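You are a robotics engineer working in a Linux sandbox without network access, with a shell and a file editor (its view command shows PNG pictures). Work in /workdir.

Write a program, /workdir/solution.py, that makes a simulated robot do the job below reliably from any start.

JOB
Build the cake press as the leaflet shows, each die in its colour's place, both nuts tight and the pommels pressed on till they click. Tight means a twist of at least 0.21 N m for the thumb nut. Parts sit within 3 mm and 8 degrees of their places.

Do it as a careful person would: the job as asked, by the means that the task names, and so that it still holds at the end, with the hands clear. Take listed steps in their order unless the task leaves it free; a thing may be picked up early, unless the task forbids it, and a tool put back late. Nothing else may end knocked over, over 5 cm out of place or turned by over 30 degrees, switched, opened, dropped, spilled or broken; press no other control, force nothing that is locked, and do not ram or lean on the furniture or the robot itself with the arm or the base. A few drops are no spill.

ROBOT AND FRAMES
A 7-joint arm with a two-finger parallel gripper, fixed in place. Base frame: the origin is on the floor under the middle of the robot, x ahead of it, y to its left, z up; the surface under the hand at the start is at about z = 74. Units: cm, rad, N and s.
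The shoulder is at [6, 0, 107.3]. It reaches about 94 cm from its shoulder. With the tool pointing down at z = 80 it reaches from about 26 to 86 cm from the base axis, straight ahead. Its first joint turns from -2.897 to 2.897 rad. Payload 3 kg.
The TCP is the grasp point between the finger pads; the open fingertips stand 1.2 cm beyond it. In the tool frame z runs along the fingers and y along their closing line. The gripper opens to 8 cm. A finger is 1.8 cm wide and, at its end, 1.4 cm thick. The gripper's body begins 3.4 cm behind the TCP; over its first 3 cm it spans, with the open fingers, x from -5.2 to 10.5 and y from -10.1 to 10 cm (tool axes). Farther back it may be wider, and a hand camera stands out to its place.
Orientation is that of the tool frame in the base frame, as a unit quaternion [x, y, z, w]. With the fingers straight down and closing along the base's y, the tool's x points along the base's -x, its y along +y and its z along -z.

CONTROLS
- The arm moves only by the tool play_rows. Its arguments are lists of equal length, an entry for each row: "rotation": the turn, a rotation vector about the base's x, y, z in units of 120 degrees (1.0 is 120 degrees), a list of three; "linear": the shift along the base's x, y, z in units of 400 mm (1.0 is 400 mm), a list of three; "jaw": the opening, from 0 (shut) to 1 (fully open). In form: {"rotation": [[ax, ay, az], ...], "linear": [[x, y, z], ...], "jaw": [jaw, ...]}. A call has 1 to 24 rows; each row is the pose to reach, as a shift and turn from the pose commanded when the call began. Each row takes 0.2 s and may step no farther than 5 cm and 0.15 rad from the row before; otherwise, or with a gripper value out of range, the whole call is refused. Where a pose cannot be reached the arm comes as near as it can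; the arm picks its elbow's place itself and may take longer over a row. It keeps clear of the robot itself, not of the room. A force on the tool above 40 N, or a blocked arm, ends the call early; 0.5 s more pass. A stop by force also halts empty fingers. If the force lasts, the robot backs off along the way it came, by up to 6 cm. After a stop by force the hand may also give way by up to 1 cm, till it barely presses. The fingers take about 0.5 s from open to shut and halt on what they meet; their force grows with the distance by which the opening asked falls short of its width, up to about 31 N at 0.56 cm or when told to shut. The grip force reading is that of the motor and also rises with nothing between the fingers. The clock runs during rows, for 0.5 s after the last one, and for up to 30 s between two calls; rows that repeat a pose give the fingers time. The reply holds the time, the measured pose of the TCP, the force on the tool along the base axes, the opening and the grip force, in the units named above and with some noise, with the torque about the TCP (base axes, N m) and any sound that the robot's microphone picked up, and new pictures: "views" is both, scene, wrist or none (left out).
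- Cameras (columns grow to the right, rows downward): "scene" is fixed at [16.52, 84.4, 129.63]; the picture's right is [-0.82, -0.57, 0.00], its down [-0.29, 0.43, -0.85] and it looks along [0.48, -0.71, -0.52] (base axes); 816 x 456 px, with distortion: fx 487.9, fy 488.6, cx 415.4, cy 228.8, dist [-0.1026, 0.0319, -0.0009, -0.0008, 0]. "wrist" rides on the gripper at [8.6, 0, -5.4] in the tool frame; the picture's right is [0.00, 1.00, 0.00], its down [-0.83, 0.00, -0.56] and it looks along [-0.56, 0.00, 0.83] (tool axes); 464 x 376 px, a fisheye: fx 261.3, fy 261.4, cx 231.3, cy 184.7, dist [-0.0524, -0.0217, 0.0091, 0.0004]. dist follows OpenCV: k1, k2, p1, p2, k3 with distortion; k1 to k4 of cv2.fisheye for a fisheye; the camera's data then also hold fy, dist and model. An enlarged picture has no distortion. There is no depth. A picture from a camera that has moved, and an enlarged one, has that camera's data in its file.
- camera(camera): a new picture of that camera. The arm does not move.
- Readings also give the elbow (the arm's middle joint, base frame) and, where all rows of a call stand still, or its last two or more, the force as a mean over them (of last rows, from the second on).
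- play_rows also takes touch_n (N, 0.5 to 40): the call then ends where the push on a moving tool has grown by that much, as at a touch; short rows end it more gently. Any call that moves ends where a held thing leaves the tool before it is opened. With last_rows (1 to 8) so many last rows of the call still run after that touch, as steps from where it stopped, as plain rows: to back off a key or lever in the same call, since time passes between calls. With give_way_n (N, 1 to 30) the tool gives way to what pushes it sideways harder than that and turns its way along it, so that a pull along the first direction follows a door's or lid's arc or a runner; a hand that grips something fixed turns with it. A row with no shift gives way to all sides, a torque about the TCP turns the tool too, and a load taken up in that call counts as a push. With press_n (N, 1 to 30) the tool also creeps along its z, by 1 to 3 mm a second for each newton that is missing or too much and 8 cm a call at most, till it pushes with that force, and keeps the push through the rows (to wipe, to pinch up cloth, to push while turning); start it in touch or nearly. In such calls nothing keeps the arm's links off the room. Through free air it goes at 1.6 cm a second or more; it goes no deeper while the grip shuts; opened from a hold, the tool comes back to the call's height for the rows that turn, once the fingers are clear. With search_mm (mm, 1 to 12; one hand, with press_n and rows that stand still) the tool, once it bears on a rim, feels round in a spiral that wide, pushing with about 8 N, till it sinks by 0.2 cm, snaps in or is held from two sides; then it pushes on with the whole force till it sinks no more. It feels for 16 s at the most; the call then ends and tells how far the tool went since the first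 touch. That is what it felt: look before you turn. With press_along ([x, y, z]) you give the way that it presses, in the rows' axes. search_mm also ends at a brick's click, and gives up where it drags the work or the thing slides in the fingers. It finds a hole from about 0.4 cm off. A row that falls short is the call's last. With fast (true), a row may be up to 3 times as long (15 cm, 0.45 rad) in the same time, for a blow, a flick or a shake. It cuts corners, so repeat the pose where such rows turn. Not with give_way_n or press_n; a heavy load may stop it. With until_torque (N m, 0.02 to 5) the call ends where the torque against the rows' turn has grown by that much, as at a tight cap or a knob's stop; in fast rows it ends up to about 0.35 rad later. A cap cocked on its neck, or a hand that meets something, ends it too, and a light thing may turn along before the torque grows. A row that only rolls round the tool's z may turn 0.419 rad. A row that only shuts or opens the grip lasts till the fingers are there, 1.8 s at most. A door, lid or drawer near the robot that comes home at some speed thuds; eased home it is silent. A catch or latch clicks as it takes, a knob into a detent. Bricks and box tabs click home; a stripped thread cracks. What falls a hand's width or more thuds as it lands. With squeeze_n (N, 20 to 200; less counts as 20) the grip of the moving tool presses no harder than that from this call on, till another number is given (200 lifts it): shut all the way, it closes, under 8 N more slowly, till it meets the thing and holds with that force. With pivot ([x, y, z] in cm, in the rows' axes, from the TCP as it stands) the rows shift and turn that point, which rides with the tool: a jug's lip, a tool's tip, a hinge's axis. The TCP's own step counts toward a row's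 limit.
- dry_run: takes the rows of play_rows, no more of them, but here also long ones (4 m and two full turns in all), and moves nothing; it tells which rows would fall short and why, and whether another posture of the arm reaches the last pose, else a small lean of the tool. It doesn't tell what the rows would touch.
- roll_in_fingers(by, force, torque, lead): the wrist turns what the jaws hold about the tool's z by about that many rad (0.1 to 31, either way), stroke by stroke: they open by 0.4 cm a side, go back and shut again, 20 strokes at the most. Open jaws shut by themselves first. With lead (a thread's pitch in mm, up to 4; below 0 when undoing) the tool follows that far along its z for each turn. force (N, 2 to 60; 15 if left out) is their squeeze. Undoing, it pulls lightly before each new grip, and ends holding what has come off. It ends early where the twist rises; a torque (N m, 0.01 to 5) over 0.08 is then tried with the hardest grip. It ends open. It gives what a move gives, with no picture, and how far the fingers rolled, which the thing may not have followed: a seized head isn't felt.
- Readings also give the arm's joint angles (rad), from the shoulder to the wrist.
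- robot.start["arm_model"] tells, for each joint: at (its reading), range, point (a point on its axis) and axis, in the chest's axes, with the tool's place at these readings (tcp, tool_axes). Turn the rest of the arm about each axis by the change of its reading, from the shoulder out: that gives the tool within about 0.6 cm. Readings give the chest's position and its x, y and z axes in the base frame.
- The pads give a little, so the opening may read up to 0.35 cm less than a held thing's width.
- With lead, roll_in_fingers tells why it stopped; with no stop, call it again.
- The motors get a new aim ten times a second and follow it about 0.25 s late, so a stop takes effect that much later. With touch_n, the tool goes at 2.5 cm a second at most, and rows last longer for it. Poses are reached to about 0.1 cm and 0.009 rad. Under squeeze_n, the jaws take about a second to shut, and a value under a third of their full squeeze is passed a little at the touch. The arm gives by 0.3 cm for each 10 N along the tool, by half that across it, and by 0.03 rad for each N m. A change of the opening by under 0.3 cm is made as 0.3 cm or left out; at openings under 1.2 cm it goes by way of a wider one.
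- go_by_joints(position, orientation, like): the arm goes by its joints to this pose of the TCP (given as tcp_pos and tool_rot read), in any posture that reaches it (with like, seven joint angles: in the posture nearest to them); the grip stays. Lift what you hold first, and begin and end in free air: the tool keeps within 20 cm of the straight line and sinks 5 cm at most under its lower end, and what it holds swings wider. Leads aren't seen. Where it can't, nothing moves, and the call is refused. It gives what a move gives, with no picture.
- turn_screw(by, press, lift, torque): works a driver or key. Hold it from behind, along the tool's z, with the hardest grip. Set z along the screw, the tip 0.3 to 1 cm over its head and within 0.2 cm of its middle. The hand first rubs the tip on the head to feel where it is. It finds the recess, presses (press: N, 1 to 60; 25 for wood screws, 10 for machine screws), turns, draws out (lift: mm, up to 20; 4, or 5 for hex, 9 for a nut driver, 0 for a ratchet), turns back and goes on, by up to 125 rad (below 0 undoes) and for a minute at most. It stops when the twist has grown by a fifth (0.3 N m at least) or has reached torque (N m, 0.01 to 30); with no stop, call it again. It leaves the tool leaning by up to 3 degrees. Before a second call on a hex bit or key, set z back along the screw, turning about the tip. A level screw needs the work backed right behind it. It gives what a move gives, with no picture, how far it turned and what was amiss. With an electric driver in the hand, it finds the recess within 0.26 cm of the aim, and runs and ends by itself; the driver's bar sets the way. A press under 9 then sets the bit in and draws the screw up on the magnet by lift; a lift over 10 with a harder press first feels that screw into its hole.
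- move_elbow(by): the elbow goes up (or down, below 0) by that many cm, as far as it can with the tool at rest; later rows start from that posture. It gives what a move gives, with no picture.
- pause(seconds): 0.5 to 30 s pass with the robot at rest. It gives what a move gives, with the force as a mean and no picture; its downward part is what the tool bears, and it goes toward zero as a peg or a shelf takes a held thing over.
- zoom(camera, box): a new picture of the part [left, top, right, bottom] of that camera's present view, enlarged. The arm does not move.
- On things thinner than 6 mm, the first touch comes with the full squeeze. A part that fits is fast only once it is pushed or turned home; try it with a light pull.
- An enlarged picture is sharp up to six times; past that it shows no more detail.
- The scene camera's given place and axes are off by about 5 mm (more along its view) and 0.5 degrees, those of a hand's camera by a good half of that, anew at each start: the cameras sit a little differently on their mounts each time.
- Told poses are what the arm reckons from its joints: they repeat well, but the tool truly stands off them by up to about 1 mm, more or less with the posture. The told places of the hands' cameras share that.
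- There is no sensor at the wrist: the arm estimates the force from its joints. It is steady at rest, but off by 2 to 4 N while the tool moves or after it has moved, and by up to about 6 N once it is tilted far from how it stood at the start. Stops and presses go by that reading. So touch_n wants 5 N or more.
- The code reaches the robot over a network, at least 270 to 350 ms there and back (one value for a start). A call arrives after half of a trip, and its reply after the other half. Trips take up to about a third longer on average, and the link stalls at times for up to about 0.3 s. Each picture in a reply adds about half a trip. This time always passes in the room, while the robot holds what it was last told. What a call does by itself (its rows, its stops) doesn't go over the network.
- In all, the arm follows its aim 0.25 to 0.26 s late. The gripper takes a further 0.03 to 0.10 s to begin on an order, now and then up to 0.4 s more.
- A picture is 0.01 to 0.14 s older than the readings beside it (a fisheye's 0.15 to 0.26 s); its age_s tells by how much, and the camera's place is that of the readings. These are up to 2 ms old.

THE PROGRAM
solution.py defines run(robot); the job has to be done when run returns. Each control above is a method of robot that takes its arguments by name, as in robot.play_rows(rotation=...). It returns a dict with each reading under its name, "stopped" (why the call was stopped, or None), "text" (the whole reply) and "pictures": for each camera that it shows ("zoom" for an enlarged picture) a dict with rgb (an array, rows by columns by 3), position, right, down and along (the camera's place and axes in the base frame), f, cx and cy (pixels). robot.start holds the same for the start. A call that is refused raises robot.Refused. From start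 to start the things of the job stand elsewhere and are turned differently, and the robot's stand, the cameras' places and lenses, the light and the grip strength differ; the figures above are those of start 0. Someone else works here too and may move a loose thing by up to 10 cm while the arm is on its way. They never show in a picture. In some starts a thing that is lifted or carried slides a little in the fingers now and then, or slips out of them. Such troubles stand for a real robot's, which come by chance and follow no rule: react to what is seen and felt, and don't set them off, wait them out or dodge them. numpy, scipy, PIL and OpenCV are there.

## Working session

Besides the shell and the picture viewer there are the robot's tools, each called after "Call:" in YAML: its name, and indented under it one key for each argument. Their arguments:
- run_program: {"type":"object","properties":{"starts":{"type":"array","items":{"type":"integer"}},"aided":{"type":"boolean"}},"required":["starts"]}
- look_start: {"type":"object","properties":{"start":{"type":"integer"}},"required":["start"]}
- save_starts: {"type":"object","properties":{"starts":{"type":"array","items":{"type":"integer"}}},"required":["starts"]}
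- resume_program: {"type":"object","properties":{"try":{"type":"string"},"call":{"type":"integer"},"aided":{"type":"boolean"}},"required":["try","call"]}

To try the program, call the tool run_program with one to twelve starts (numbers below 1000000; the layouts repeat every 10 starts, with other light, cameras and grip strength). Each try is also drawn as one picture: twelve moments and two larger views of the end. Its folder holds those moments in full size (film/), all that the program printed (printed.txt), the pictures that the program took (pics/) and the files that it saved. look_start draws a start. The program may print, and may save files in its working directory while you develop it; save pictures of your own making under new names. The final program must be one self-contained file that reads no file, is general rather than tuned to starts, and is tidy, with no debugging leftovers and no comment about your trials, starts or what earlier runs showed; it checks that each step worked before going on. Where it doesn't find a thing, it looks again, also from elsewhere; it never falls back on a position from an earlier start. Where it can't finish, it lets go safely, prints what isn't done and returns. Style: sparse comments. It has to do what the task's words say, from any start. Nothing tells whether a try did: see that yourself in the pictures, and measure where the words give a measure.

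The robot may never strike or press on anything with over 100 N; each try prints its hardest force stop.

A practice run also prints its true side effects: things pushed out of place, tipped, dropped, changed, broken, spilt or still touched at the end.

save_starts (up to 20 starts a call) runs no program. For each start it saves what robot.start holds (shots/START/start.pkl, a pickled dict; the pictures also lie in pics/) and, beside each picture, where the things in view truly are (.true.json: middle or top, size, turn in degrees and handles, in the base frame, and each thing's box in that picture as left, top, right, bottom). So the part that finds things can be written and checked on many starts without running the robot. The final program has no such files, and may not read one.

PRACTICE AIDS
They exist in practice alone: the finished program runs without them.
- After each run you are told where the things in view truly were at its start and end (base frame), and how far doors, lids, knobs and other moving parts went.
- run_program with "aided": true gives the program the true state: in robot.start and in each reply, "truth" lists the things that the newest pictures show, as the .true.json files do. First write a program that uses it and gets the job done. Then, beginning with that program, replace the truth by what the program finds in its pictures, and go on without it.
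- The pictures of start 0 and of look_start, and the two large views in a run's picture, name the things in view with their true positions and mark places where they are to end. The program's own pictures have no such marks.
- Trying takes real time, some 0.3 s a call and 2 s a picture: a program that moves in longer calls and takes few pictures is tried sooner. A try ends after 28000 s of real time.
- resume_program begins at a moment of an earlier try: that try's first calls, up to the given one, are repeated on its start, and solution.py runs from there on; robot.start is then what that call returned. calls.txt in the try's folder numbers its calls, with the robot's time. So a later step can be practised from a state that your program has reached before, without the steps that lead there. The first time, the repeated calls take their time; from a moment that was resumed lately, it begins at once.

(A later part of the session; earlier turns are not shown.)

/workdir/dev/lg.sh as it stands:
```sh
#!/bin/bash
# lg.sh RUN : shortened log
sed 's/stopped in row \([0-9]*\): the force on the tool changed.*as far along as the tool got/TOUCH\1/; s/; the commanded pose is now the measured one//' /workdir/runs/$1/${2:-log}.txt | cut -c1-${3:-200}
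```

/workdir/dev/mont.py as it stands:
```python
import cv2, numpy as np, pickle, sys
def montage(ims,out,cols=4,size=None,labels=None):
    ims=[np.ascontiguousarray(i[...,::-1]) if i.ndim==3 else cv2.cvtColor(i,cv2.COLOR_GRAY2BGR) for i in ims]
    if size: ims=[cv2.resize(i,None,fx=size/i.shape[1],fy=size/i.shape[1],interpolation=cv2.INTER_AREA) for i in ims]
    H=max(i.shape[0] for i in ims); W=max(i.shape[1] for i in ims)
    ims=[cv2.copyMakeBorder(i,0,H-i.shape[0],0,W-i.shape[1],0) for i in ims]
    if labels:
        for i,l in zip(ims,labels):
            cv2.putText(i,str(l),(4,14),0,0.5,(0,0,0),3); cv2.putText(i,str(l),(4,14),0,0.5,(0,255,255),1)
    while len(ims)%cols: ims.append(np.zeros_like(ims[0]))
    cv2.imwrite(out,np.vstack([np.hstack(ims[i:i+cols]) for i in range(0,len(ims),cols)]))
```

```bash
cd /workdir; dev/lg.sh 033_start33 log 260 | grep -n "STEP\|INJECT\|TRUTH\|TROUBLE" | head -40; dev/lg.sh 033_start33 log 260 | sed -n '/state03/,/#260/p' | head -70; cat runs/033_start33/printed.txt | tail -50
```

```text
41:#71 STEP state00.pkl
51:#94 STEP state01.pkl
56:#106 TROUBLE the part slipped out of the fingers
69:#128 INJECT at [54.448 14.404 81.144]
70:#131 TRUTH [[[54.3 16.7 74.8] 0]]
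71:#131 TROUBLE the part slipped out of the fingers
88:#163 STEP state02.pkl
92:#173 INJECT at [46.583 13.875 82.147]
93:#176 TRUTH [[[47.2 15.5 74.8] 0]]
94:#176 TROUBLE the part slipped out of the fingers
105:#201 STEP state03.pkl
109:#211 INJECT at [61.465 18.016 82.127]
110:#214 TRUTH [[[59.9 14.8 75.7] 150]]
111:#214 TROUBLE the part slipped out of the fingers
139:#269 TROUBLE the green die did not go onto its seat
162:#314 TROUBLE the green die did not go onto its seat
186:#363 TROUBLE the green die did not go onto its seat
189:#367 TROUBLE the part slipped out of the fingers
214:#416 TROUBLE the green die did not go onto its seat
238:#464 TROUBLE the green die did not go onto its seat
259:#505 TROUBLE the green die has slid in the fingers
280:#545 TROUBLE the green die did not go onto its seat
#201 STEP state03.pkl
#206 sight green die 0.841 [-0.048 0.078 -0.012] [-0 0 0] [15 0 -0]
#209 grip 4.22 44.2
#211 hold green die 0.907 [0.082 0.082 1.997] [0.071 0.082 -0.018] [0.232 0.187 0.001] 4.22
#211 INJECT at [61.465 18.016 82.127]
#214 TRUTH [[[59.9 14.8 75.7] 150]]
#214 TROUBLE the part slipped out of the fingers
#218 inspect [60.115 14.862 74.03] [green die]
#218   ranked [[green die 90 0.33 -21 [61.594 13.408 76.23]] [green die 0 0.25 -45 [59.649 14.863 74.842]] [green die 180 0.26 -54 [60.301 14.786 74.849]]]
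#218   ranked [[green die 29 0.73 53 ^ [59.897 14.805 75.721]] [green die 30 0.72 50 ^ [59.893 14.804 75.727]] [green die 150 0.61 32 ^ [59.898 14.79 75.697]]]
#221   ranked [[green die 30 0.66 37 ^ [59.829 14.782 75.867]] [green die 30 0.66 36 ^ [59.829 14.782 75.867]] [green die 150 0.62 34 ^ [59.832 14.764 75.846]]]
#224 again green die 0.733 [59.874 14.824 75.864] 29.657
#227 sight green die 0.656 [-0.028 -0.108 -0.021] [-0.489 0.9 2.582] [86.962 -18.172 -4.109]
#230 grip 4.3 44
#232 hold green die 0.567 [0.336 0.062 1.583] [0.038 0.068 0.018] [-0.104 0.023 0.001] 4.3
#232 park [74.903 29.284 74.035] 0.125 0 [90.287 10.101 4.356]
#235 hold green die 0.7 [0.282 0.078 1.611] [-0.054 0.017 0.029] [0.189 -0.024 -0] 4.3
#236 set down [0.008 0.015 -0.01] TOUCH12 [0.061 1.143 0.454 1.197 -0.284 0.887 -1.524]
#241 again green die 0.59 [74.977 29.382 74.832] 0
#242 inspect [74.72 29.273 74.03] [green die]
#242   ranked [[green die 0 0.58 30 [74.974 29.379 74.844]] [green die 180 0.56 30 [74.958 29.373 74.852]] [green die 90 0.29 -32 [74.346 28.942 76.223]]]
#242   ranked [[green die 0 0.58 30 [74.974 29.379 74.844]] [green die 180 0.56 30 [74.958 29.373 74.852]] [green die 176 0.58 23 ^ [74.988 29.382 74.767]]]
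#245   ranked [[green die 0 0.58 30 [74.961 29.373 74.871]] [green die 180 0.54 25 [74.946 29.443 74.804]] [green die 0 0.59 20 ^ [74.963 29.374 74.867]]]
#248 sight green die 0.702 [-0.099 0.067 -0.017] [-0 0 0] [15 0 -0]
#251 grip 4.24 44.1
#253 hold green die 0.731 [0.033 0.068 2.121] [0.064 0.075 0.006] [0.545 0.313 -0.003] 4.24
#256 hold green die 0.72 [0.058 0.064 2.242] [0.026 -0.004 0.121] [-0.042 0.342 -0] 4.22
#258 lowered green die 0.688 [0.012 0.017 0.688] [-1.5 -0.3 2.5]
#259 searched 0.719 [0.232 0.149 0.719] None
#260 searched 0.719 [-0.417 0.028 0.719] None
Try 1: the part slipped out of the fingers.
Try 2: the part slipped out of the fingers.
Try 1: the part slipped out of the fingers.
Try 1: the part slipped out of the fingers.
Try 2: the green die did not go onto its seat.
Try 3: the green die did not go onto its seat.
Try 4: the green die did not go onto its seat.
Try 5: the part slipped out of the fingers.
Try 6: the green die did not go onto its seat.
Try 7: the green die did not go onto its seat.
Try 8: the green die has slid in the fingers.
Try 9: the green die did not go onto its seat.
Stopped, as 9 tries failed. Not fitted: green die, tube, tube, tube, plunger, plunger, plunger, guide bar, bush, bush, bush, thumb nut, thumb nut, pommel, pommel, pommel.
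```

```bash
cd /workdir; cat dev/sheet.py; python dev/sheet.py runs/033_start33 225 260
```

```text
import sys,glob,cv2,re
sys.path.insert(0,'/workdir/dev')
from mont import montage
d=sys.argv[1]; lo,hi=int(sys.argv[2]),int(sys.argv[3]); size=int(sys.argv[4]) if len(sys.argv)>4 else 400
fs=[f for f in sorted(glob.glob(d+'/fit_*.jpg')) if lo<=int(re.search(r'fit_(\d+)',f).group(1))<=hi]
montage([cv2.imread(f)[...,::-1] for f in fs],'/tmp/m0.png',min(len(fs),max(1,1650//size)),size=size)
```

View /tmp/m0.png

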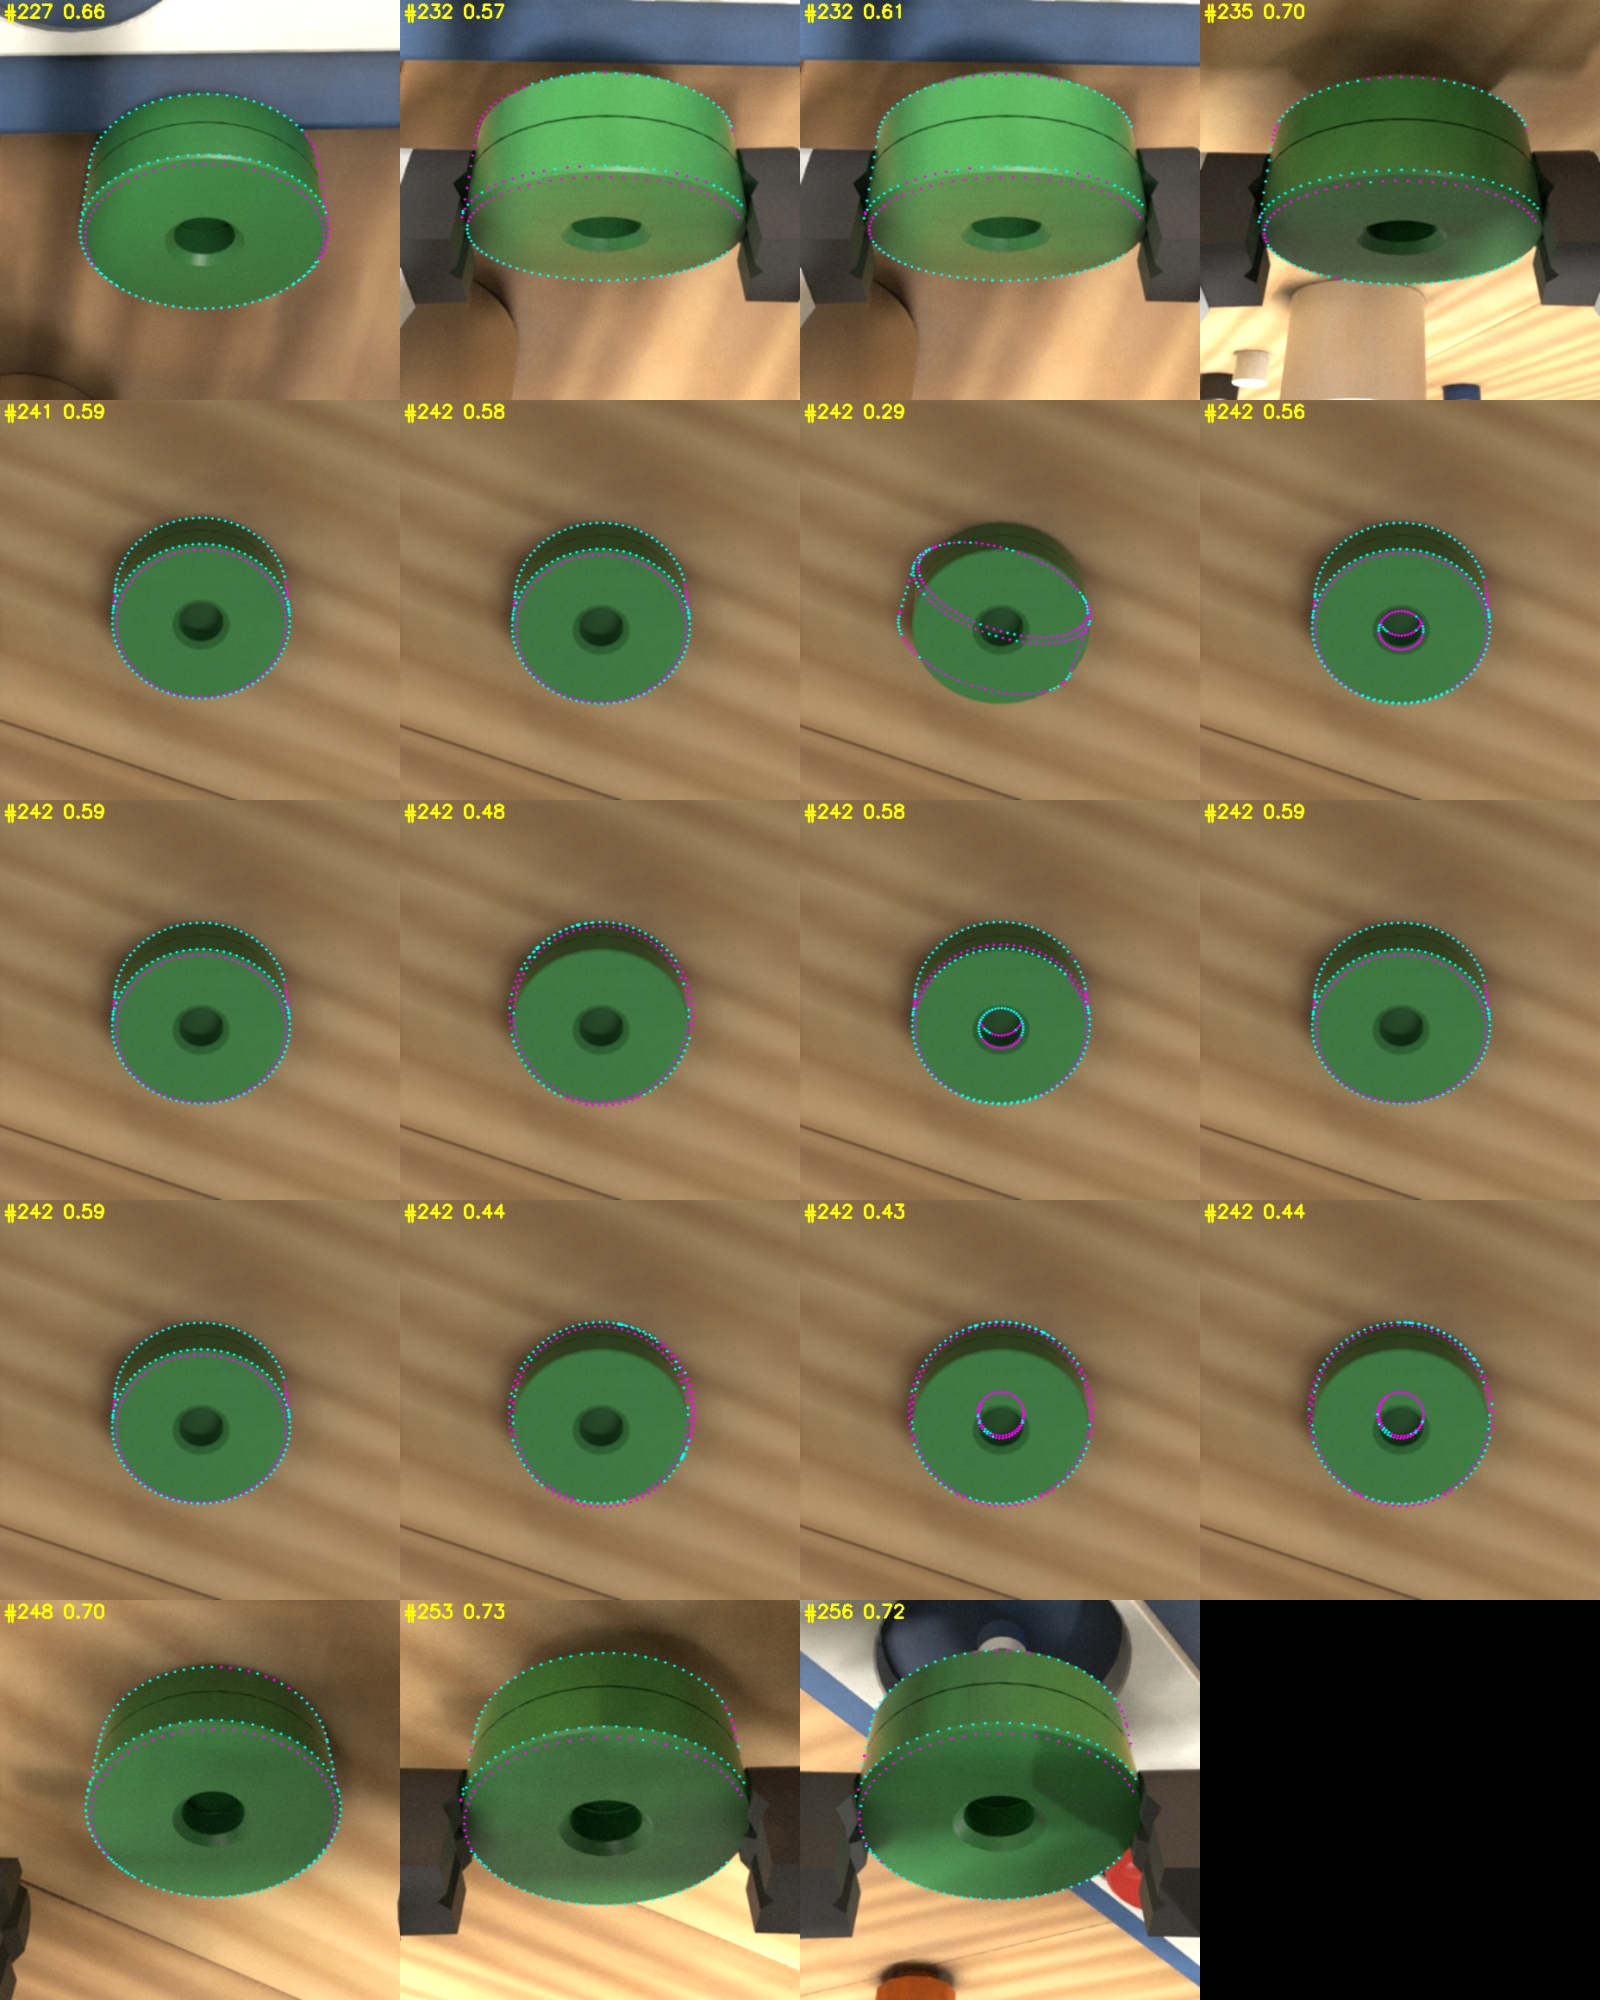

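```bash
cd /workdir; dev/lg.sh 033_start35 log 230 | grep "STEP\|INJECT\|TRUTH\|TROUBLE" | tail -50; echo; dev/lg.sh 033_start36 log 230 | sed -n '/state00/,$p' | head -90
```

```text
#157 TRUTH []
#157 TROUBLE the part slipped out of the fingers
#190 STEP state02.pkl
#201 INJECT at [72.865 13.801 81.075]
#204 TRUTH [[[71.4 10.3 75] 6]]
#204 TROUBLE the part slipped out of the fingers
#248 STEP state03.pkl
#258 INJECT at [71.821 -4.5 82.077]
#261 TRUTH [[[71.3 -2.1 75] 6]]
#261 TROUBLE the part slipped out of the fingers
#276 TROUBLE the hand met something on its way
#315 STEP state04.pkl
#326 INJECT at [58.997 3.692 82.245]
#329 TRUTH [[[44.7 46.4 75.7] 0] [[56.1 3.8 75.7] 0] [[73.5 26.2 75.7] 0]]
#329 TROUBLE the part slipped out of the fingers
#333 TROUBLE the tube was not seen on its seat
#389 STEP state05.pkl
#400 INJECT at [71.698 11.14 82.201]
#403 TRUTH []
#403 TROUBLE the part slipped out of the fingers
#455 STEP state06.pkl
#466 INJECT at [59.019 -4.184 86.063]
#469 TRUTH [[[52.6 -1 76.5] 90] [[63.3 3.5 77.3] 0] [[63.5 11.4 77.3] 0]]
#469 TROUBLE the part slipped out of the fingers
#473 TROUBLE the tube was not seen on its seat
#554 STEP state07.pkl
#565 INJECT at [63.211 3.554 89.068]
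#568 TRUTH [[[47.2 -37.3 78.6] 0] [[68 3.1 77.4] 133] [[68.6 -19.4 78.6] 0]]
#568 TROUBLE the part slipped out of the fingers
#571 TROUBLE the plunger was not seen on its seat
#643 STEP state08.pkl
#654 INJECT at [72.515 9.592 87.348]
#657 TRUTH [[[47.2 -37.3 78.6] 0] [[63.2 3.5 81.9] 0] [[72.3 7.3 78.9] 11]]
#657 TROUBLE the part slipped out of the fingers
#685 TROUBLE the grasp missed the plunger
#702 TROUBLE the plunger does not sit right in the fingers
#732 STEP state09.pkl
#743 INJECT at [54.268 -5.88 87.013]
#746 TRUTH [[[48.1 -12.8 75.4] 102] [[63.2 3.5 81.8] 0] [[63.3 11.4 81.8] 0]]
#746 TROUBLE the part slipped out of the fingers
#819 STEP state10.pkl
#841 STEP state11.pkl
#851 INJECT at [59.342 3.688 90.817]
#854 TRUTH [[[55.1 -21.7 74.9] 0] [[45.8 4.1 74.9] 0] [[64.9 -43.6 74.9] 0]]
#854 TROUBLE the part slipped out of the fingers
#858 TROUBLE the bush was not seen on its seat
#893 TROUBLE the bush was not seen on its seat
#902 TROUBLE the bush was not seen on its seat
#997 TROUBLE the bush has slid in the fingers
#1049 TROUBLE the hand cannot get at the bush

#200 STEP state00.pkl
#205 slab bed plate 0.802 1 [9.102 -64.151 74.043][-0 -0 36.34] False
#208 sight bed plate 1 [0.008 -0.073 -0.055] [0 -0 0.016] [-56.414 0 -0]
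#211 sight bed plate 0.987 [-0.015 0.02 0.025] [0 -0 -0.011] [-56.401 0 -0]
#214 grip 5.71 31.1
#216 hold bed plate 0.932 [0.045 -0.003 1.597] [0.011 -0.003 -0.02] [0.101 0.208 0.02] 5.71
#216 INJECT at [38.303 -45.528 88.477]
#219 TRUTH [[[36.7 -44.1 75.5] 23]]
#219 TROUBLE the part slipped out of the fingers
#224 seated bed plate 0.551 [-0.066 0.174 2.34]
#228 tapped [0.007 -0.01 -3.11] 
#231 seated bed plate 0.456 [0.07 -0.054 1.428]
#234 tapped [0.065 -0.096 -2.218] 
#237 seated bed plate 0.479 [-0.051 0.255 2.149]
#240 sight bed plate 0.442 [0.106 0.571 0.15] [0 -0 -0.041] [98.893 -0 0]
#240 TROUBLE the bed plate is no longer where it was seen
#244 seated bed plate 0.548 [-0.048 0.184 2.319]
#248 tapped [0.072 -0.081 -3.109] 
#251 seated bed plate 0.463 [-0.116 0.01 1.62]
#254 tapped [0.037 0.039 -2.42] 
#257 seated bed plate 0.509 [-0.075 0.292 2.251]
#260 sight bed plate 0.417 [0.124 0.591 0.212] [-0 0 -0.072] [98.888 0 0]
#260 TROUBLE the bed plate is no longer where it was seen
#264 seated bed plate 0.536 [0.011 0.181 2.336]
#268 tapped [0.036 -0.071 -3.156] 
#271 seated bed plate 0.461 [0.221 -0.025 1.515]
#274 tapped [0.161 -0.059 -2.325] 
#277 seated bed plate 0.514 [-0.07 0.271 2.209]
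#280 sight bed plate 0.452 [0.102 0.635 0.171] [-0 0 -0.049] [98.871 0 -0]
#280 TROUBLE the bed plate is no longer where it was seen
#284 seated bed plate 0.563 [0.079 0.175 2.335]
#288 tapped [0.029 -0.057 -3.135] 
#291 seated bed plate 0.462 [-0.112 -0.138 1.182]
#294 tapped [0.116 -0.105 -1.972] 
#297 seated bed plate 0.549 [0.012 0.241 2.106]
#300 sight bed plate 0.445 [-0.252 0.268 -0.093] [-0 -0 -0.018] [98.961 0 0]
#300 TROUBLE the bed plate is no longer where it was seen
#304 seated bed plate 0.549 [0.078 0.194 2.322]
#308 tapped [-0.016 0.025 -3.142] 
#311 seated bed plate 0.453 [-0.051 0.046 1.592]
#314 tapped [0.138 -0.191 -2.392] 
#317 seated bed plate 0.52 [-0.065 0.289 2.225]
#320 sight bed plate 0.479 [-0.724 -0.836 2.436] [-6.593 -6.082 0.018] [98.853 -0 0]
#320 TROUBLE the bed plate is no longer where it was seen
#324 seated bed plate 0.521 [0.143 -0.033 1.666]
#328 tapped [0.051 -0.069 -2.466] 
#331 seated bed plate 0.485 [-0.048 0.28 2.259]
#334 tapped [0.115 -0.103 -3.059] 
#337 seated bed plate 0.472 [-0.163 0.054 1.675]
#340 sight bed plate 0.428 [-0.012 0.387 0.006] [-0.437 -0.652 -0.026] [98.783 -0 0]
#340 TROUBLE the bed plate is no longer where it was seen
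#344 seated bed plate 0.493 [-0.241 0.012 1.868]
#348 tapped [0.028 -0.089 -2.688] 
#351 seated bed plate 0.501 [-0.007 0.226 2.312]
#354 tapped [0.112 -0.032 -3.102] 
#357 seated bed plate 0.459 [-0.205 0.028 1.644]
#360 sight bed plate 0.509 [-1.851 -2.158 3.467] [-14.395 -14.719 -0.111] [98.781 -0 0]
#363 sight bed plate 0.424 [-0.263 0.362 0.088] [-0.868 -1.905 -1.029] [104.897 -11.567 -12.783]
#363 TROUBLE the bed plate is no longer where it was seen
#398 TROUBLE no bed plate was found
#400 end 938.476 97.032
```

```bash
cd /workdir; dev/lg.sh 033_start37 log 230 | grep "STEP\|INJECT\|TRUTH\|TROUBLE" | tail -30;  dev/lg.sh 033_start37 log 230 | tail -30; echo; dev/lg.sh 033_start38 log 230 | grep "STEP\|INJECT\|TRUTH\|TROUBLE" | tail -40; dev/lg.sh 033_start38 log 230 | tail -30
```

```text
#131 TROUBLE the part slipped out of the fingers
#160 STEP state01.pkl
#188 INJECT at [59.47 15.718 81.046]
#191 TRUTH [[[45.7 60.1 74.8] 0]]
#191 TROUBLE the part slipped out of the fingers
#218 STEP state02.pkl
#229 INJECT at [58.053 17.062 83.107]
#232 TRUTH [[[58.3 18.5 74.8] 0]]
#232 TROUBLE the part slipped out of the fingers
#256 STEP state03.pkl
#267 INJECT at [63.4 1.536 85.107]
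#270 TRUTH [[[59.6 1.4 74.8] 0]]
#270 TROUBLE the part slipped out of the fingers
#274 TROUBLE the green die was not seen on its seat
#305 STEP state04.pkl
#315 INJECT at [58.285 9.227 82.213]
#318 TRUTH []
#318 TROUBLE the part slipped out of the fingers
#348 STEP state05.pkl
#358 INJECT at [68.32 17.295 86.334]
#361 TRUTH [[[67.4 9.4 77.3] 0] [[41.5 43.5 75.7] 0] [[83.7 26 76.5] 90]]
#361 TROUBLE the part slipped out of the fingers
#365 TROUBLE the tube was not seen on its seat
#382 TROUBLE the hand cannot get at the tube
#386 TROUBLE the hand cannot get at the tube
#391 TROUBLE the hand cannot get at the tube
#396 TROUBLE the hand cannot get at the tube
#401 TROUBLE the hand cannot get at the tube
#406 TROUBLE the hand cannot get at the tube
#411 TROUBLE the hand cannot get at the tube
#358 hold tube 0.738 [-0.04 -0.011 3.055] [-0.04 -0.005 0.097] [-0.009 0.182 -0] 4.86
#358 INJECT at [68.32 17.295 86.334]
#361 TRUTH [[[67.4 9.4 77.3] 0] [[41.5 43.5 75.7] 0] [[83.7 26 76.5] 90]]
#361 TROUBLE the part slipped out of the fingers
#365 seated tube 0.137 [-0.006 -0.208 -0.049]
#365 TROUBLE the tube was not seen on its seat
#371 base support 0.802
#371 base again [-0.024 -0.022 -0] 0.019
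#375 inspect [61.55 23.34 73.98] [tube]
#375   ranked [[tube 90 0.37 -164 [63.289 22.658 76.438]] [tube 0 0.1 -255 [63.105 21.865 75.624]]]
#375   ranked [[tube 56 0.54 10 ^ [63.085 22.39 79.411]] [tube 56 0.53 7 ^ [61.679 22.518 77.338]] [tube 124 0.52 6 ^ [62.513 22.304 78.614]]]
#376 inspect [72.203 10.884 73.98] [tube]
#376   ranked [[tube 90 0.18 -70 [71.334 10.059 76.438]] [tube 0 0.18 -235 [71.075 10.359 75.629]]]
#376   ranked [[tube 110 0.71 55 ^ [71.48 11.115 77.228]] [tube 70 0.71 55 ^ [71.939 11.537 78.454]] [tube 70 0.71 54 ^ [71.56 11.286 77.378]]]
#379   ranked [[tube 70 0.6 26 ^ [69.916 9.747 72.672]] [tube 110 0.6 25 ^ [69.966 9.524 72.873]] [tube 110 0.6 25 ^ [69.966 9.346 72.855]]]
#382 again tube 0.706 [69.807 10.499 72.742] 67.591
#382 TROUBLE the hand cannot get at the tube
#386 again tube 0.711 [69.78 10.361 72.738] 67.704
#386 TROUBLE the hand cannot get at the tube
#391 again tube 0.702 [69.821 10.443 72.739] 67.683
#391 TROUBLE the hand cannot get at the tube
#396 again tube 0.716 [69.783 10.925 72.736] 67.791
#396 TROUBLE the hand cannot get at the tube
#401 again tube 0.707 [69.748 10.901 72.737] 67.781
#401 TROUBLE the hand cannot get at the tube
#406 again tube 0.706 [69.787 11.134 72.738] 67.692
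#406 TROUBLE the hand cannot get at the tube
#411 again tube 0.713 [69.829 10.515 72.732] 67.947
#411 TROUBLE the hand cannot get at the tube
#413 end 863.881 102.162

#157 INJECT at [58.812 20.034 84.177]
#160 TRUTH [[[60.9 19.9 77.2] 0]]
#160 TROUBLE the part slipped out of the fingers
#164 TROUBLE the yellow die was not seen on its seat
#197 STEP state03.pkl
#207 INJECT at [53.729 7.002 83.14]
#210 TRUTH [[[54.4 9.2 75.3] 14]]
#210 TROUBLE the part slipped out of the fingers
#255 STEP state04.pkl
#282 INJECT at [69.564 12.345 82.113]
#285 TRUTH [[[44 49.3 75.7] 0] [[39.5 65.9 75.7] 0] [[73 12.7 75.7] 0]]
#285 TROUBLE the part slipped out of the fingers
#314 STEP state05.pkl
#333 STEP state06.pkl
#344 INJECT at [56.301 12.084 84.01]
#347 TRUTH [[[62.6 20.1 77.3] 0] [[48.6 57.8 75.7] 0] [[62.8 12.3 77.3] 0]]
#347 TROUBLE the part slipped out of the fingers
#376 STEP state07.pkl
#386 INJECT at [54.381 12.137 88.053]
#389 TRUTH [[[74 -14.6 78.6] 0] [[51 -7.1 75.4] 102] [[65.4 -17.5 78.6] 0]]
#389 TROUBLE the part slipped out of the fingers
#403 TROUBLE the part slipped out of the fingers
#447 STEP state08.pkl
#457 INJECT at [72.919 15.648 86.935]
#460 TRUTH [[[70.3 6.6 75.4] 102] [[62.6 12.2 81.9] 0] [[65.4 -17.5 78.6] 0]]
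#460 TROUBLE the part slipped out of the fingers
#494 TROUBLE the part slipped out of the fingers
#510 TROUBLE the part slipped out of the fingers
#536 STEP state09.pkl
#546 INJECT at [66.179 4.506 89.666]
#549 TRUTH [[[62.5 20 81.9] 0] [[62.6 12.2 81.9] 1] [[59.2 1 77.4] 132]]
#549 TROUBLE the part slipped out of the fingers
#552 TROUBLE the plunger was not seen on its seat
#568 TROUBLE the hand cannot get at the plunger
#573 TROUBLE the hand cannot get at the plunger
#578 TROUBLE the hand cannot get at the plunger
#583 TROUBLE the hand cannot get at the plunger
#588 TROUBLE the hand cannot get at the plunger
#593 TROUBLE the hand cannot get at the plunger
#598 TROUBLE the hand cannot get at the plunger
#536 STEP state09.pkl
#541 sight plunger 0.895 [0.017 0.02 0.018] [-0 0 0] [15 0 -0]
#544 grip 1 33.2
#546 hold plunger 0.936 [0.029 -0.007 7.976] [0.003 -0.035 -0.028] [0.26 -0.004 0] 1
#546 INJECT at [66.179 4.506 89.666]
#549 TRUTH [[[62.5 20 81.9] 0] [[62.6 12.2 81.9] 1] [[59.2 1 77.4] 132]]
#549 TROUBLE the part slipped out of the fingers
#552 seated plunger 0.273 [-0.176 0.154 0.994]
#552 TROUBLE the plunger was not seen on its seat
#558 base support 0.874
#558 base again [-0.036 0.007 -0] -0.052
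#561 inspect [56.762 2.365 73.99] [plunger]
#561   ranked [[plunger 102 0.26 -61 [60.928 3.76 75.385]] [plunger 0 0.23 -67 [58.557 2.485 78.571]]]
#561   ranked [[plunger 139 0.68 37 ^ [58.815 2.576 77.072]] [plunger 129 0.62 32 ^ [58.827 1.03 77.385]] [plunger 139 0.55 10 ^ [58.154 2.713 76.385]]]
#564   ranked [[plunger 132 0.61 29 ^ [59.014 1.079 77.306]] [plunger 137 0.46 -8 ^ [58.606 2.524 77.008]]]
#568 again plunger 0.811 [59.219 1.016 77.244] 132.647
#568 TROUBLE the hand cannot get at the plunger
#573 again plunger 0.818 [59.179 0.994 77.27] 132.451
#573 TROUBLE the hand cannot get at the plunger
#578 again plunger 0.794 [59.188 1.012 77.265] 132.629
#578 TROUBLE the hand cannot get at the plunger
#583 again plunger 0.774 [59.2 1.003 77.269] 132.645
#583 TROUBLE the hand cannot get at the plunger
#588 again plunger 0.784 [59.179 1.023 77.277] 132.6
#588 TROUBLE the hand cannot get at the plunger
#593 again plunger 0.794 [59.228 1.044 77.276] 132.678
#593 TROUBLE the hand cannot get at the plunger
#598 again plunger 0.815 [59.152 1.001 77.3] 132.439
#598 TROUBLE the hand cannot get at the plunger
#600 end 1563.393 193.899
```

```bash
cd /workdir; dev/lg.sh 033_start35 log 200 | sed -n '/state11/,/#1000/p' | grep -v "ranked" | head -120; python dev/sheet.py runs/033_start35 872 903 330
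```

```text
#841 STEP state11.pkl
#846 sight bush 0.941 [0.194 0.152 0.019] [-0 0 -0] [55 0 -0]
#849 grip 2.46 33.7
#851 hold bush 0.977 [0.004 -0.044 2.36] [0.04 -0.047 0.029] [-0.066 0.289 0] 2.46
#851 INJECT at [59.342 3.688 90.817]
#854 TRUTH [[[55.1 -21.7 74.9] 0] [[45.8 4.1 74.9] 0] [[64.9 -43.6 74.9] 0]]
#854 TROUBLE the part slipped out of the fingers
#858 seated bush 0.175 [0.032 -0.144 -0.045]
#858 TROUBLE the bush was not seen on its seat
#864 base support 0.488
#864 base again [0.54 0.04 -0] -0.126
#867 inspect [45.696 3.949 73.96] [bush]
#871 again bush 0.712 [45.648 4.001 74.933] 0
#872 inspect [45.468 3.981 73.96] [bush]
#878 sight bush 0.884 [0.032 0.015 0.107] [0 -0 0] [50 0 -0]
#881 grip 2.51 34
#883 hold bush 0.972 [0.06 -0.032 2.291] [0.05 -0.035 -0.086] [-0.389 0.203 -0] 2.51
#885 hold bush 0.947 [0.06 -0.031 2.294] [-0 0.001 0.003] [-0.036 0.133 -0] 2.51
#885 target bush 0.212 [-0.378 -0.046 0] [-0.185 0.333 -0.003] 30.789
#885 target bush 0.909 [0.08 -0.536 0.004] [0.481 0.251 -0.007] 30.789
#889 lowered bush 1.046 [-0.011 0.013 1.046] [-0.8 -0.9 -0.6]
#890 searched -0.074 [-0.375 0.199 -0.074] stopped in row 3: it sank and bears again, or is held from two sides
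#893 seated bush 0.764 [-0.108 -0.395 0.004]
#893 TROUBLE the bush was not seen on its seat
#899 base support 0.582
#899 base again [-0.003 -0.021 -0] -0.008
#902 seated bush 0.685 [-0.094 -0.429 0.011]
#902 TROUBLE the bush was not seen on its seat
#908 base support 0.58
#908 base again [-0.018 -0.004 -0] -0.001
#912 inspect [44.742 15.132 73.92] [thumb nut]
#913 inspect [68.823 3.987 73.96] [bush]
#914 inspect [64.464 7.653 73.96] [bush]
#915 inspect [64.233 -0.542 73.96] [bush]
#916 inspect [58.951 3.526 73.96] [bush]
#920 inspect [69.444 -6.994 73.96] [bush]
#924 inspect [69.385 14.78 73.96] [bush]
#928 inspect [64.855 16.708 73.96] [bush]
#932 inspect [64.138 -9.075 73.96] [bush]
#938 inspect [46.24 8.823 73.96] [bush]
#939 inspect [58.832 3.396 73.96] [bush]
#943 inspect [44.572 15.079 73.96] [bush]
#944 inspect [64.832 -0.545 73.96] [bush]
#948 inspect [64.977 7.643 73.96] [bush]
#952 inspect [64.608 -8.789 73.96] [bush]
#959 again bush 0.259 [65.981 -7.189 73.04] 54.742
#960 inspect [67.185 -7.352 73.96] [bush]
#964 inspect [62.993 -8.536 73.96] [bush]
#965 inspect [63.979 -0.196 73.96] [bush]
#969 inspect [55.734 -2.588 73.96] [bush]
#970 inspect [53.759 -7.562 73.96] [bush]
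#971 inspect [50.833 -1.369 73.96] [bush]
#972 inspect [64.507 7.811 73.96] [bush]
#976 inspect [55.915 7.309 73.96] [bush]
#977 inspect [76.198 -18.367 73.96] [bush]
#984 sight bush 0.923 [0.148 0.136 0.002] [0 0 -0] [15 0 -0]
#987 grip 2.51 34.5
#989 hold bush 0.97 [0.059 -0.066 2.367] [0.019 -0.064 -0] [0.376 0.312 0] 2.51
#991 hold bush 0.925 [0.046 -0.062 2.377] [-0.013 0.004 0.01] [-0.081 -0.041 0] 2.51
#991 target bush 0.753 [-0.308 -0.027 0.002] [-0.135 0.278 0] 25.679
#993 lowered bush 1.993 [-0.078 0.053 1.993] [-0.7 0 0]
#994 pushed 1.483 [0.079 0.093 1.483] 
#997 hold bush 0.971 [0.319 -0.041 1.879] [0.273 0.021 -0.498] [-0.96 3.697 -0.006] 2.51
#997 TROUBLE the bush has slid in the fingers
#999 hold bush 0.974 [0.327 -0.036 1.871] [0.008 0.005 -0.008] [-0.105 0.009 0] 2.51
#999 park [52.921 1.906 73.968] 0.692 0 [25.644 1.649 -3.087]
#1002 hold bush 0.987 [0.327 -0.035 1.873] [-0 0.001 0.002] [-0.053 -0.001 0] 2.51
#1003 set down [0.056 -0.032 -0.016] TOUCH12 [0.25 0.469 -0.136 2.456 0.452 0.188 -0.806]
#1008 inspect [46.352 8.819 73.96] [bush]
#1009 inspect [58.809 3.417 73.96] [bush]
#1013 inspect [44.683 15.076 73.96] [bush]
#1014 inspect [64.906 -0.564 73.96] [bush]
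#1018 inspect [64.887 7.621 73.96] [bush]
#1022 inspect [64.64 -8.756 73.96] [bush]
#1029 again bush 0.182 [65.84 -6.963 73.392] 53.589
#1030 inspect [66.864 -7.064 73.96] [bush]
#1034 inspect [48.384 8.069 73.96] [thumb nut bush]
#1035 inspect [63.13 -8.526 73.96] [bush]
#1039 inspect [64.13 -0.242 73.96] [bush]
#1043 inspect [55.844 -10.281 73.96] [bush]
#1044 inspect [55.774 -2.719 73.96] [bush]
#1045 inspect [50.992 -1.724 73.96] [bush]
#1046 inspect [64.578 7.792 73.96] [bush]
#1049 TROUBLE the hand cannot get at the bush
#1053 again bush 0.638 [66.525 5.591 75.22] 59.315
#1054 inspect [52.984 1.865 73.96] [bush]
#1056 end 3569.113 792.462
```

```bash
cd /workdir; python dev/sheet.py runs/033_start35 859 864 800; grep -h "base support\|base again" runs/03[0-3]_start*/log.txt runs/029*/log.txt | awk '{printf "%s ", $0; if (NR%2==0) print ""}' | cut -c1-120 | head -80
```

```text
#540 base support 0.542 #540 base again [-0.052 0.023 0] 0.067 
#548 base support 0.545 #548 base again [-0.073 0.016 0] 0.038 
#596 base support 0.393 #604 base support 0.491 
#604 base again [-0.047 -0.001 0] 0.005 #612 base support 0.403 
#620 base support 0.468 #620 base again [-0.054 -0.008 0] 0.047 
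#540 base support 0.444 #548 base support 0.514 
#548 base again [-0.018 -0 0] 0.017 #556 base support 0.394 
#564 base support 0.518 #564 base again [-0.026 -0.004 0] -0.019 
#134 base support 0.718 #134 base again [-0.034 0.003 -0] -0.002 
#143 base support 0.699 #143 base again [-0.03 0.024 -0] 0.018 
#755 base support 0.743 #755 base again [-0.004 0.029 -0] 0.029 
#764 base support 0.704 #764 base again [-0.002 0.017 -0] -0.033 
#1338 base support 0.406 #1346 base support 0.391 
#1355 base support 0.364 #1363 base support 0.363 
#97 base support 0.761 #97 base again [0.004 -0.013 -0] 0.068 
#106 base support 0.799 #106 base again [-0.009 0.011 -0] 0.041 
#93 base support 0.625 #93 base again [0.038 0.042 -0] -0.035 
#102 base support 0.686 #102 base again [0.009 -0.004 -0] -0.057 
#265 base support 0.8 #265 base again [-0.058 -0.01 -0] 0.004 
#274 base support 0.862 #274 base again [-0.041 -0.009 -0] -0.013 
#381 base support 0.78 #381 base again [-0.064 0.001 -0] 0.027 
#390 base support 0.784 #390 base again [-0.065 -0.015 -0] 0.051 
#441 base support 0.804 #441 base again [-0.043 -0.009 -0] -0.01 
#450 base support 0.783 #450 base again [-0.019 0.001 -0] -0.015 
#697 base support 0.789 #697 base again [-0.035 0.016 -0] -0.024 
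#706 base support 0.808 #706 base again [-0.039 -0 -0] -0.012 
#282 base support 0.92 #282 base again [-0.057 -0.049 -0] -0.017 
#327 base support 0.92 #327 base again [-0.045 -0.02 -0] -0.021 
#373 base support 0.912 #373 base again [-0.06 -0.012 -0] 0.012 
#429 base support 0.91 #429 base again [-0.021 -0.067 -0] -0.005 
#478 base support 0.92 #478 base again [-0.054 -0.042 -0] -0.03 
#116 base support 0.662 #116 base again [-0.01 0.024 -0] 0.017 
#339 base support 0.862 #339 base again [-0.072 0.013 -0] 0.023 
#479 base support 0.845 #479 base again [-0.044 0.008 -0] 0.039 
#577 base support 0.831 #577 base again [-0.076 -0.011 -0] 0.028 
#864 base support 0.488 #864 base again [0.54 0.04 -0] -0.126 
#899 base support 0.582 #899 base again [-0.003 -0.021 -0] -0.008 
#908 base support 0.58 #908 base again [-0.018 -0.004 -0] -0.001 
#93 base support 0.797 #93 base again [-0.015 -0.014 -0] -0.006 
#280 base support 0.76 #280 base again [-0.009 -0.022 -0] 0.047 
#371 base support 0.802 #371 base again [-0.024 -0.022 -0] 0.019 
#170 base support 0.883 #170 base again [-0.043 -0.007 -0] -0.009 
#558 base support 0.874 #558 base again [-0.036 0.007 -0] -0.052 
#520 base again 0.289 [-7.824 -0.141 -0] 0.014 #533 base again 0.283 [-7.765 -0.165 -0] -0.004 
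#115 base again 0.667 [0.016 0.029 -0] -0.061 #126 base again 0.675 [-0.029 0.013 -0] -0.113 
```

View /tmp/m0.png

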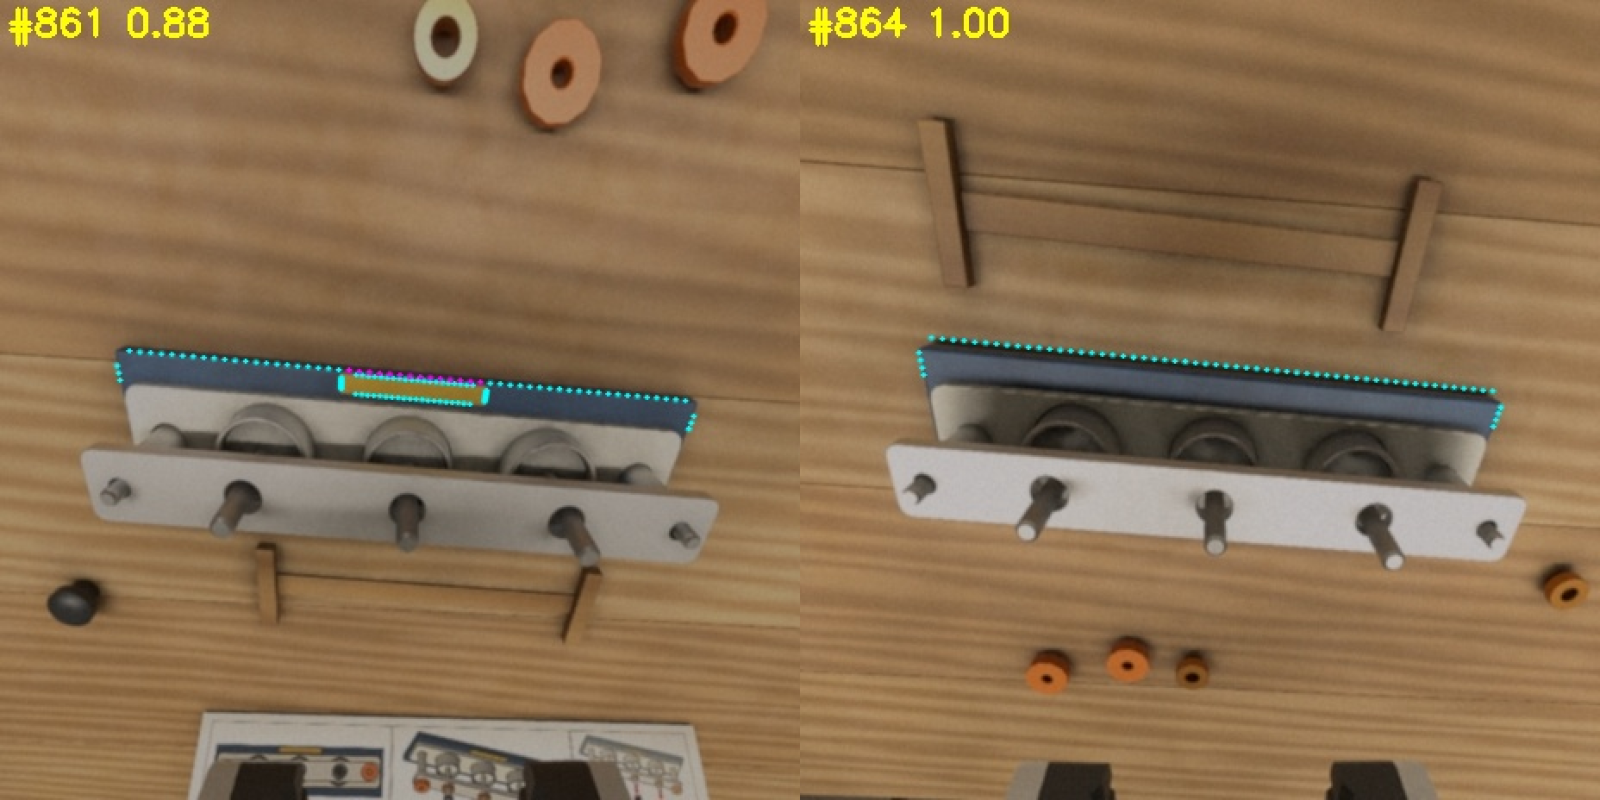

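```bash
cd /workdir; python dev/sheet.py runs/033_start36 216 241 550; dev/lg.sh 033_start36 log | grep calibrated; grep -h "seated bed plate\|seated guide bar" runs/03[0-2]_start*/log.txt runs/033_start3[3578]/log.txt runs/02[89]*/log.txt | awk '{print $3,$5}' | sort -k1,1 -k2,2n | tr '\n' ' '
```

```text
#35 calibrated 9 0.026 [8.966 0.225 -5.687] [0.143 0.1 0.314] [40.92 -47.994 75.62] -134.992
bed 0.212 bed 0.213 bed 0.245 bed 0.245 bed 0.252 bed 0.258 bed 0.282 bed 0.298 bed 0.325 bed 0.351 bed 0.9 bed 0.94 bed 0.943 bed 0.946 bed 0.947 bed 0.947 bed 0.948 bed 0.953 bed 0.96 bed 0.963 bed 0.965 bed 0.973 bed 0.979 bed 0.983 bed 0.984 bed 0.988 bed 0.988 bed 0.988 bed 0.993 bed 0.996 bed 0.996 bed 0.996 bed 0.996 bed 0.996 bed 0.997 bed 1 bed 1 bed 1 guide 0.617 guide 0.651 guide 0.653 guide 0.653 guide 0.685 guide 0.693 guide 0.695 guide 0.722 guide 0.724 guide 0.756 guide 0.766 guide 0.766 guide 0.772 guide 0.8 guide 0.811 guide 0.82 guide 0.833 guide 0.837 
```

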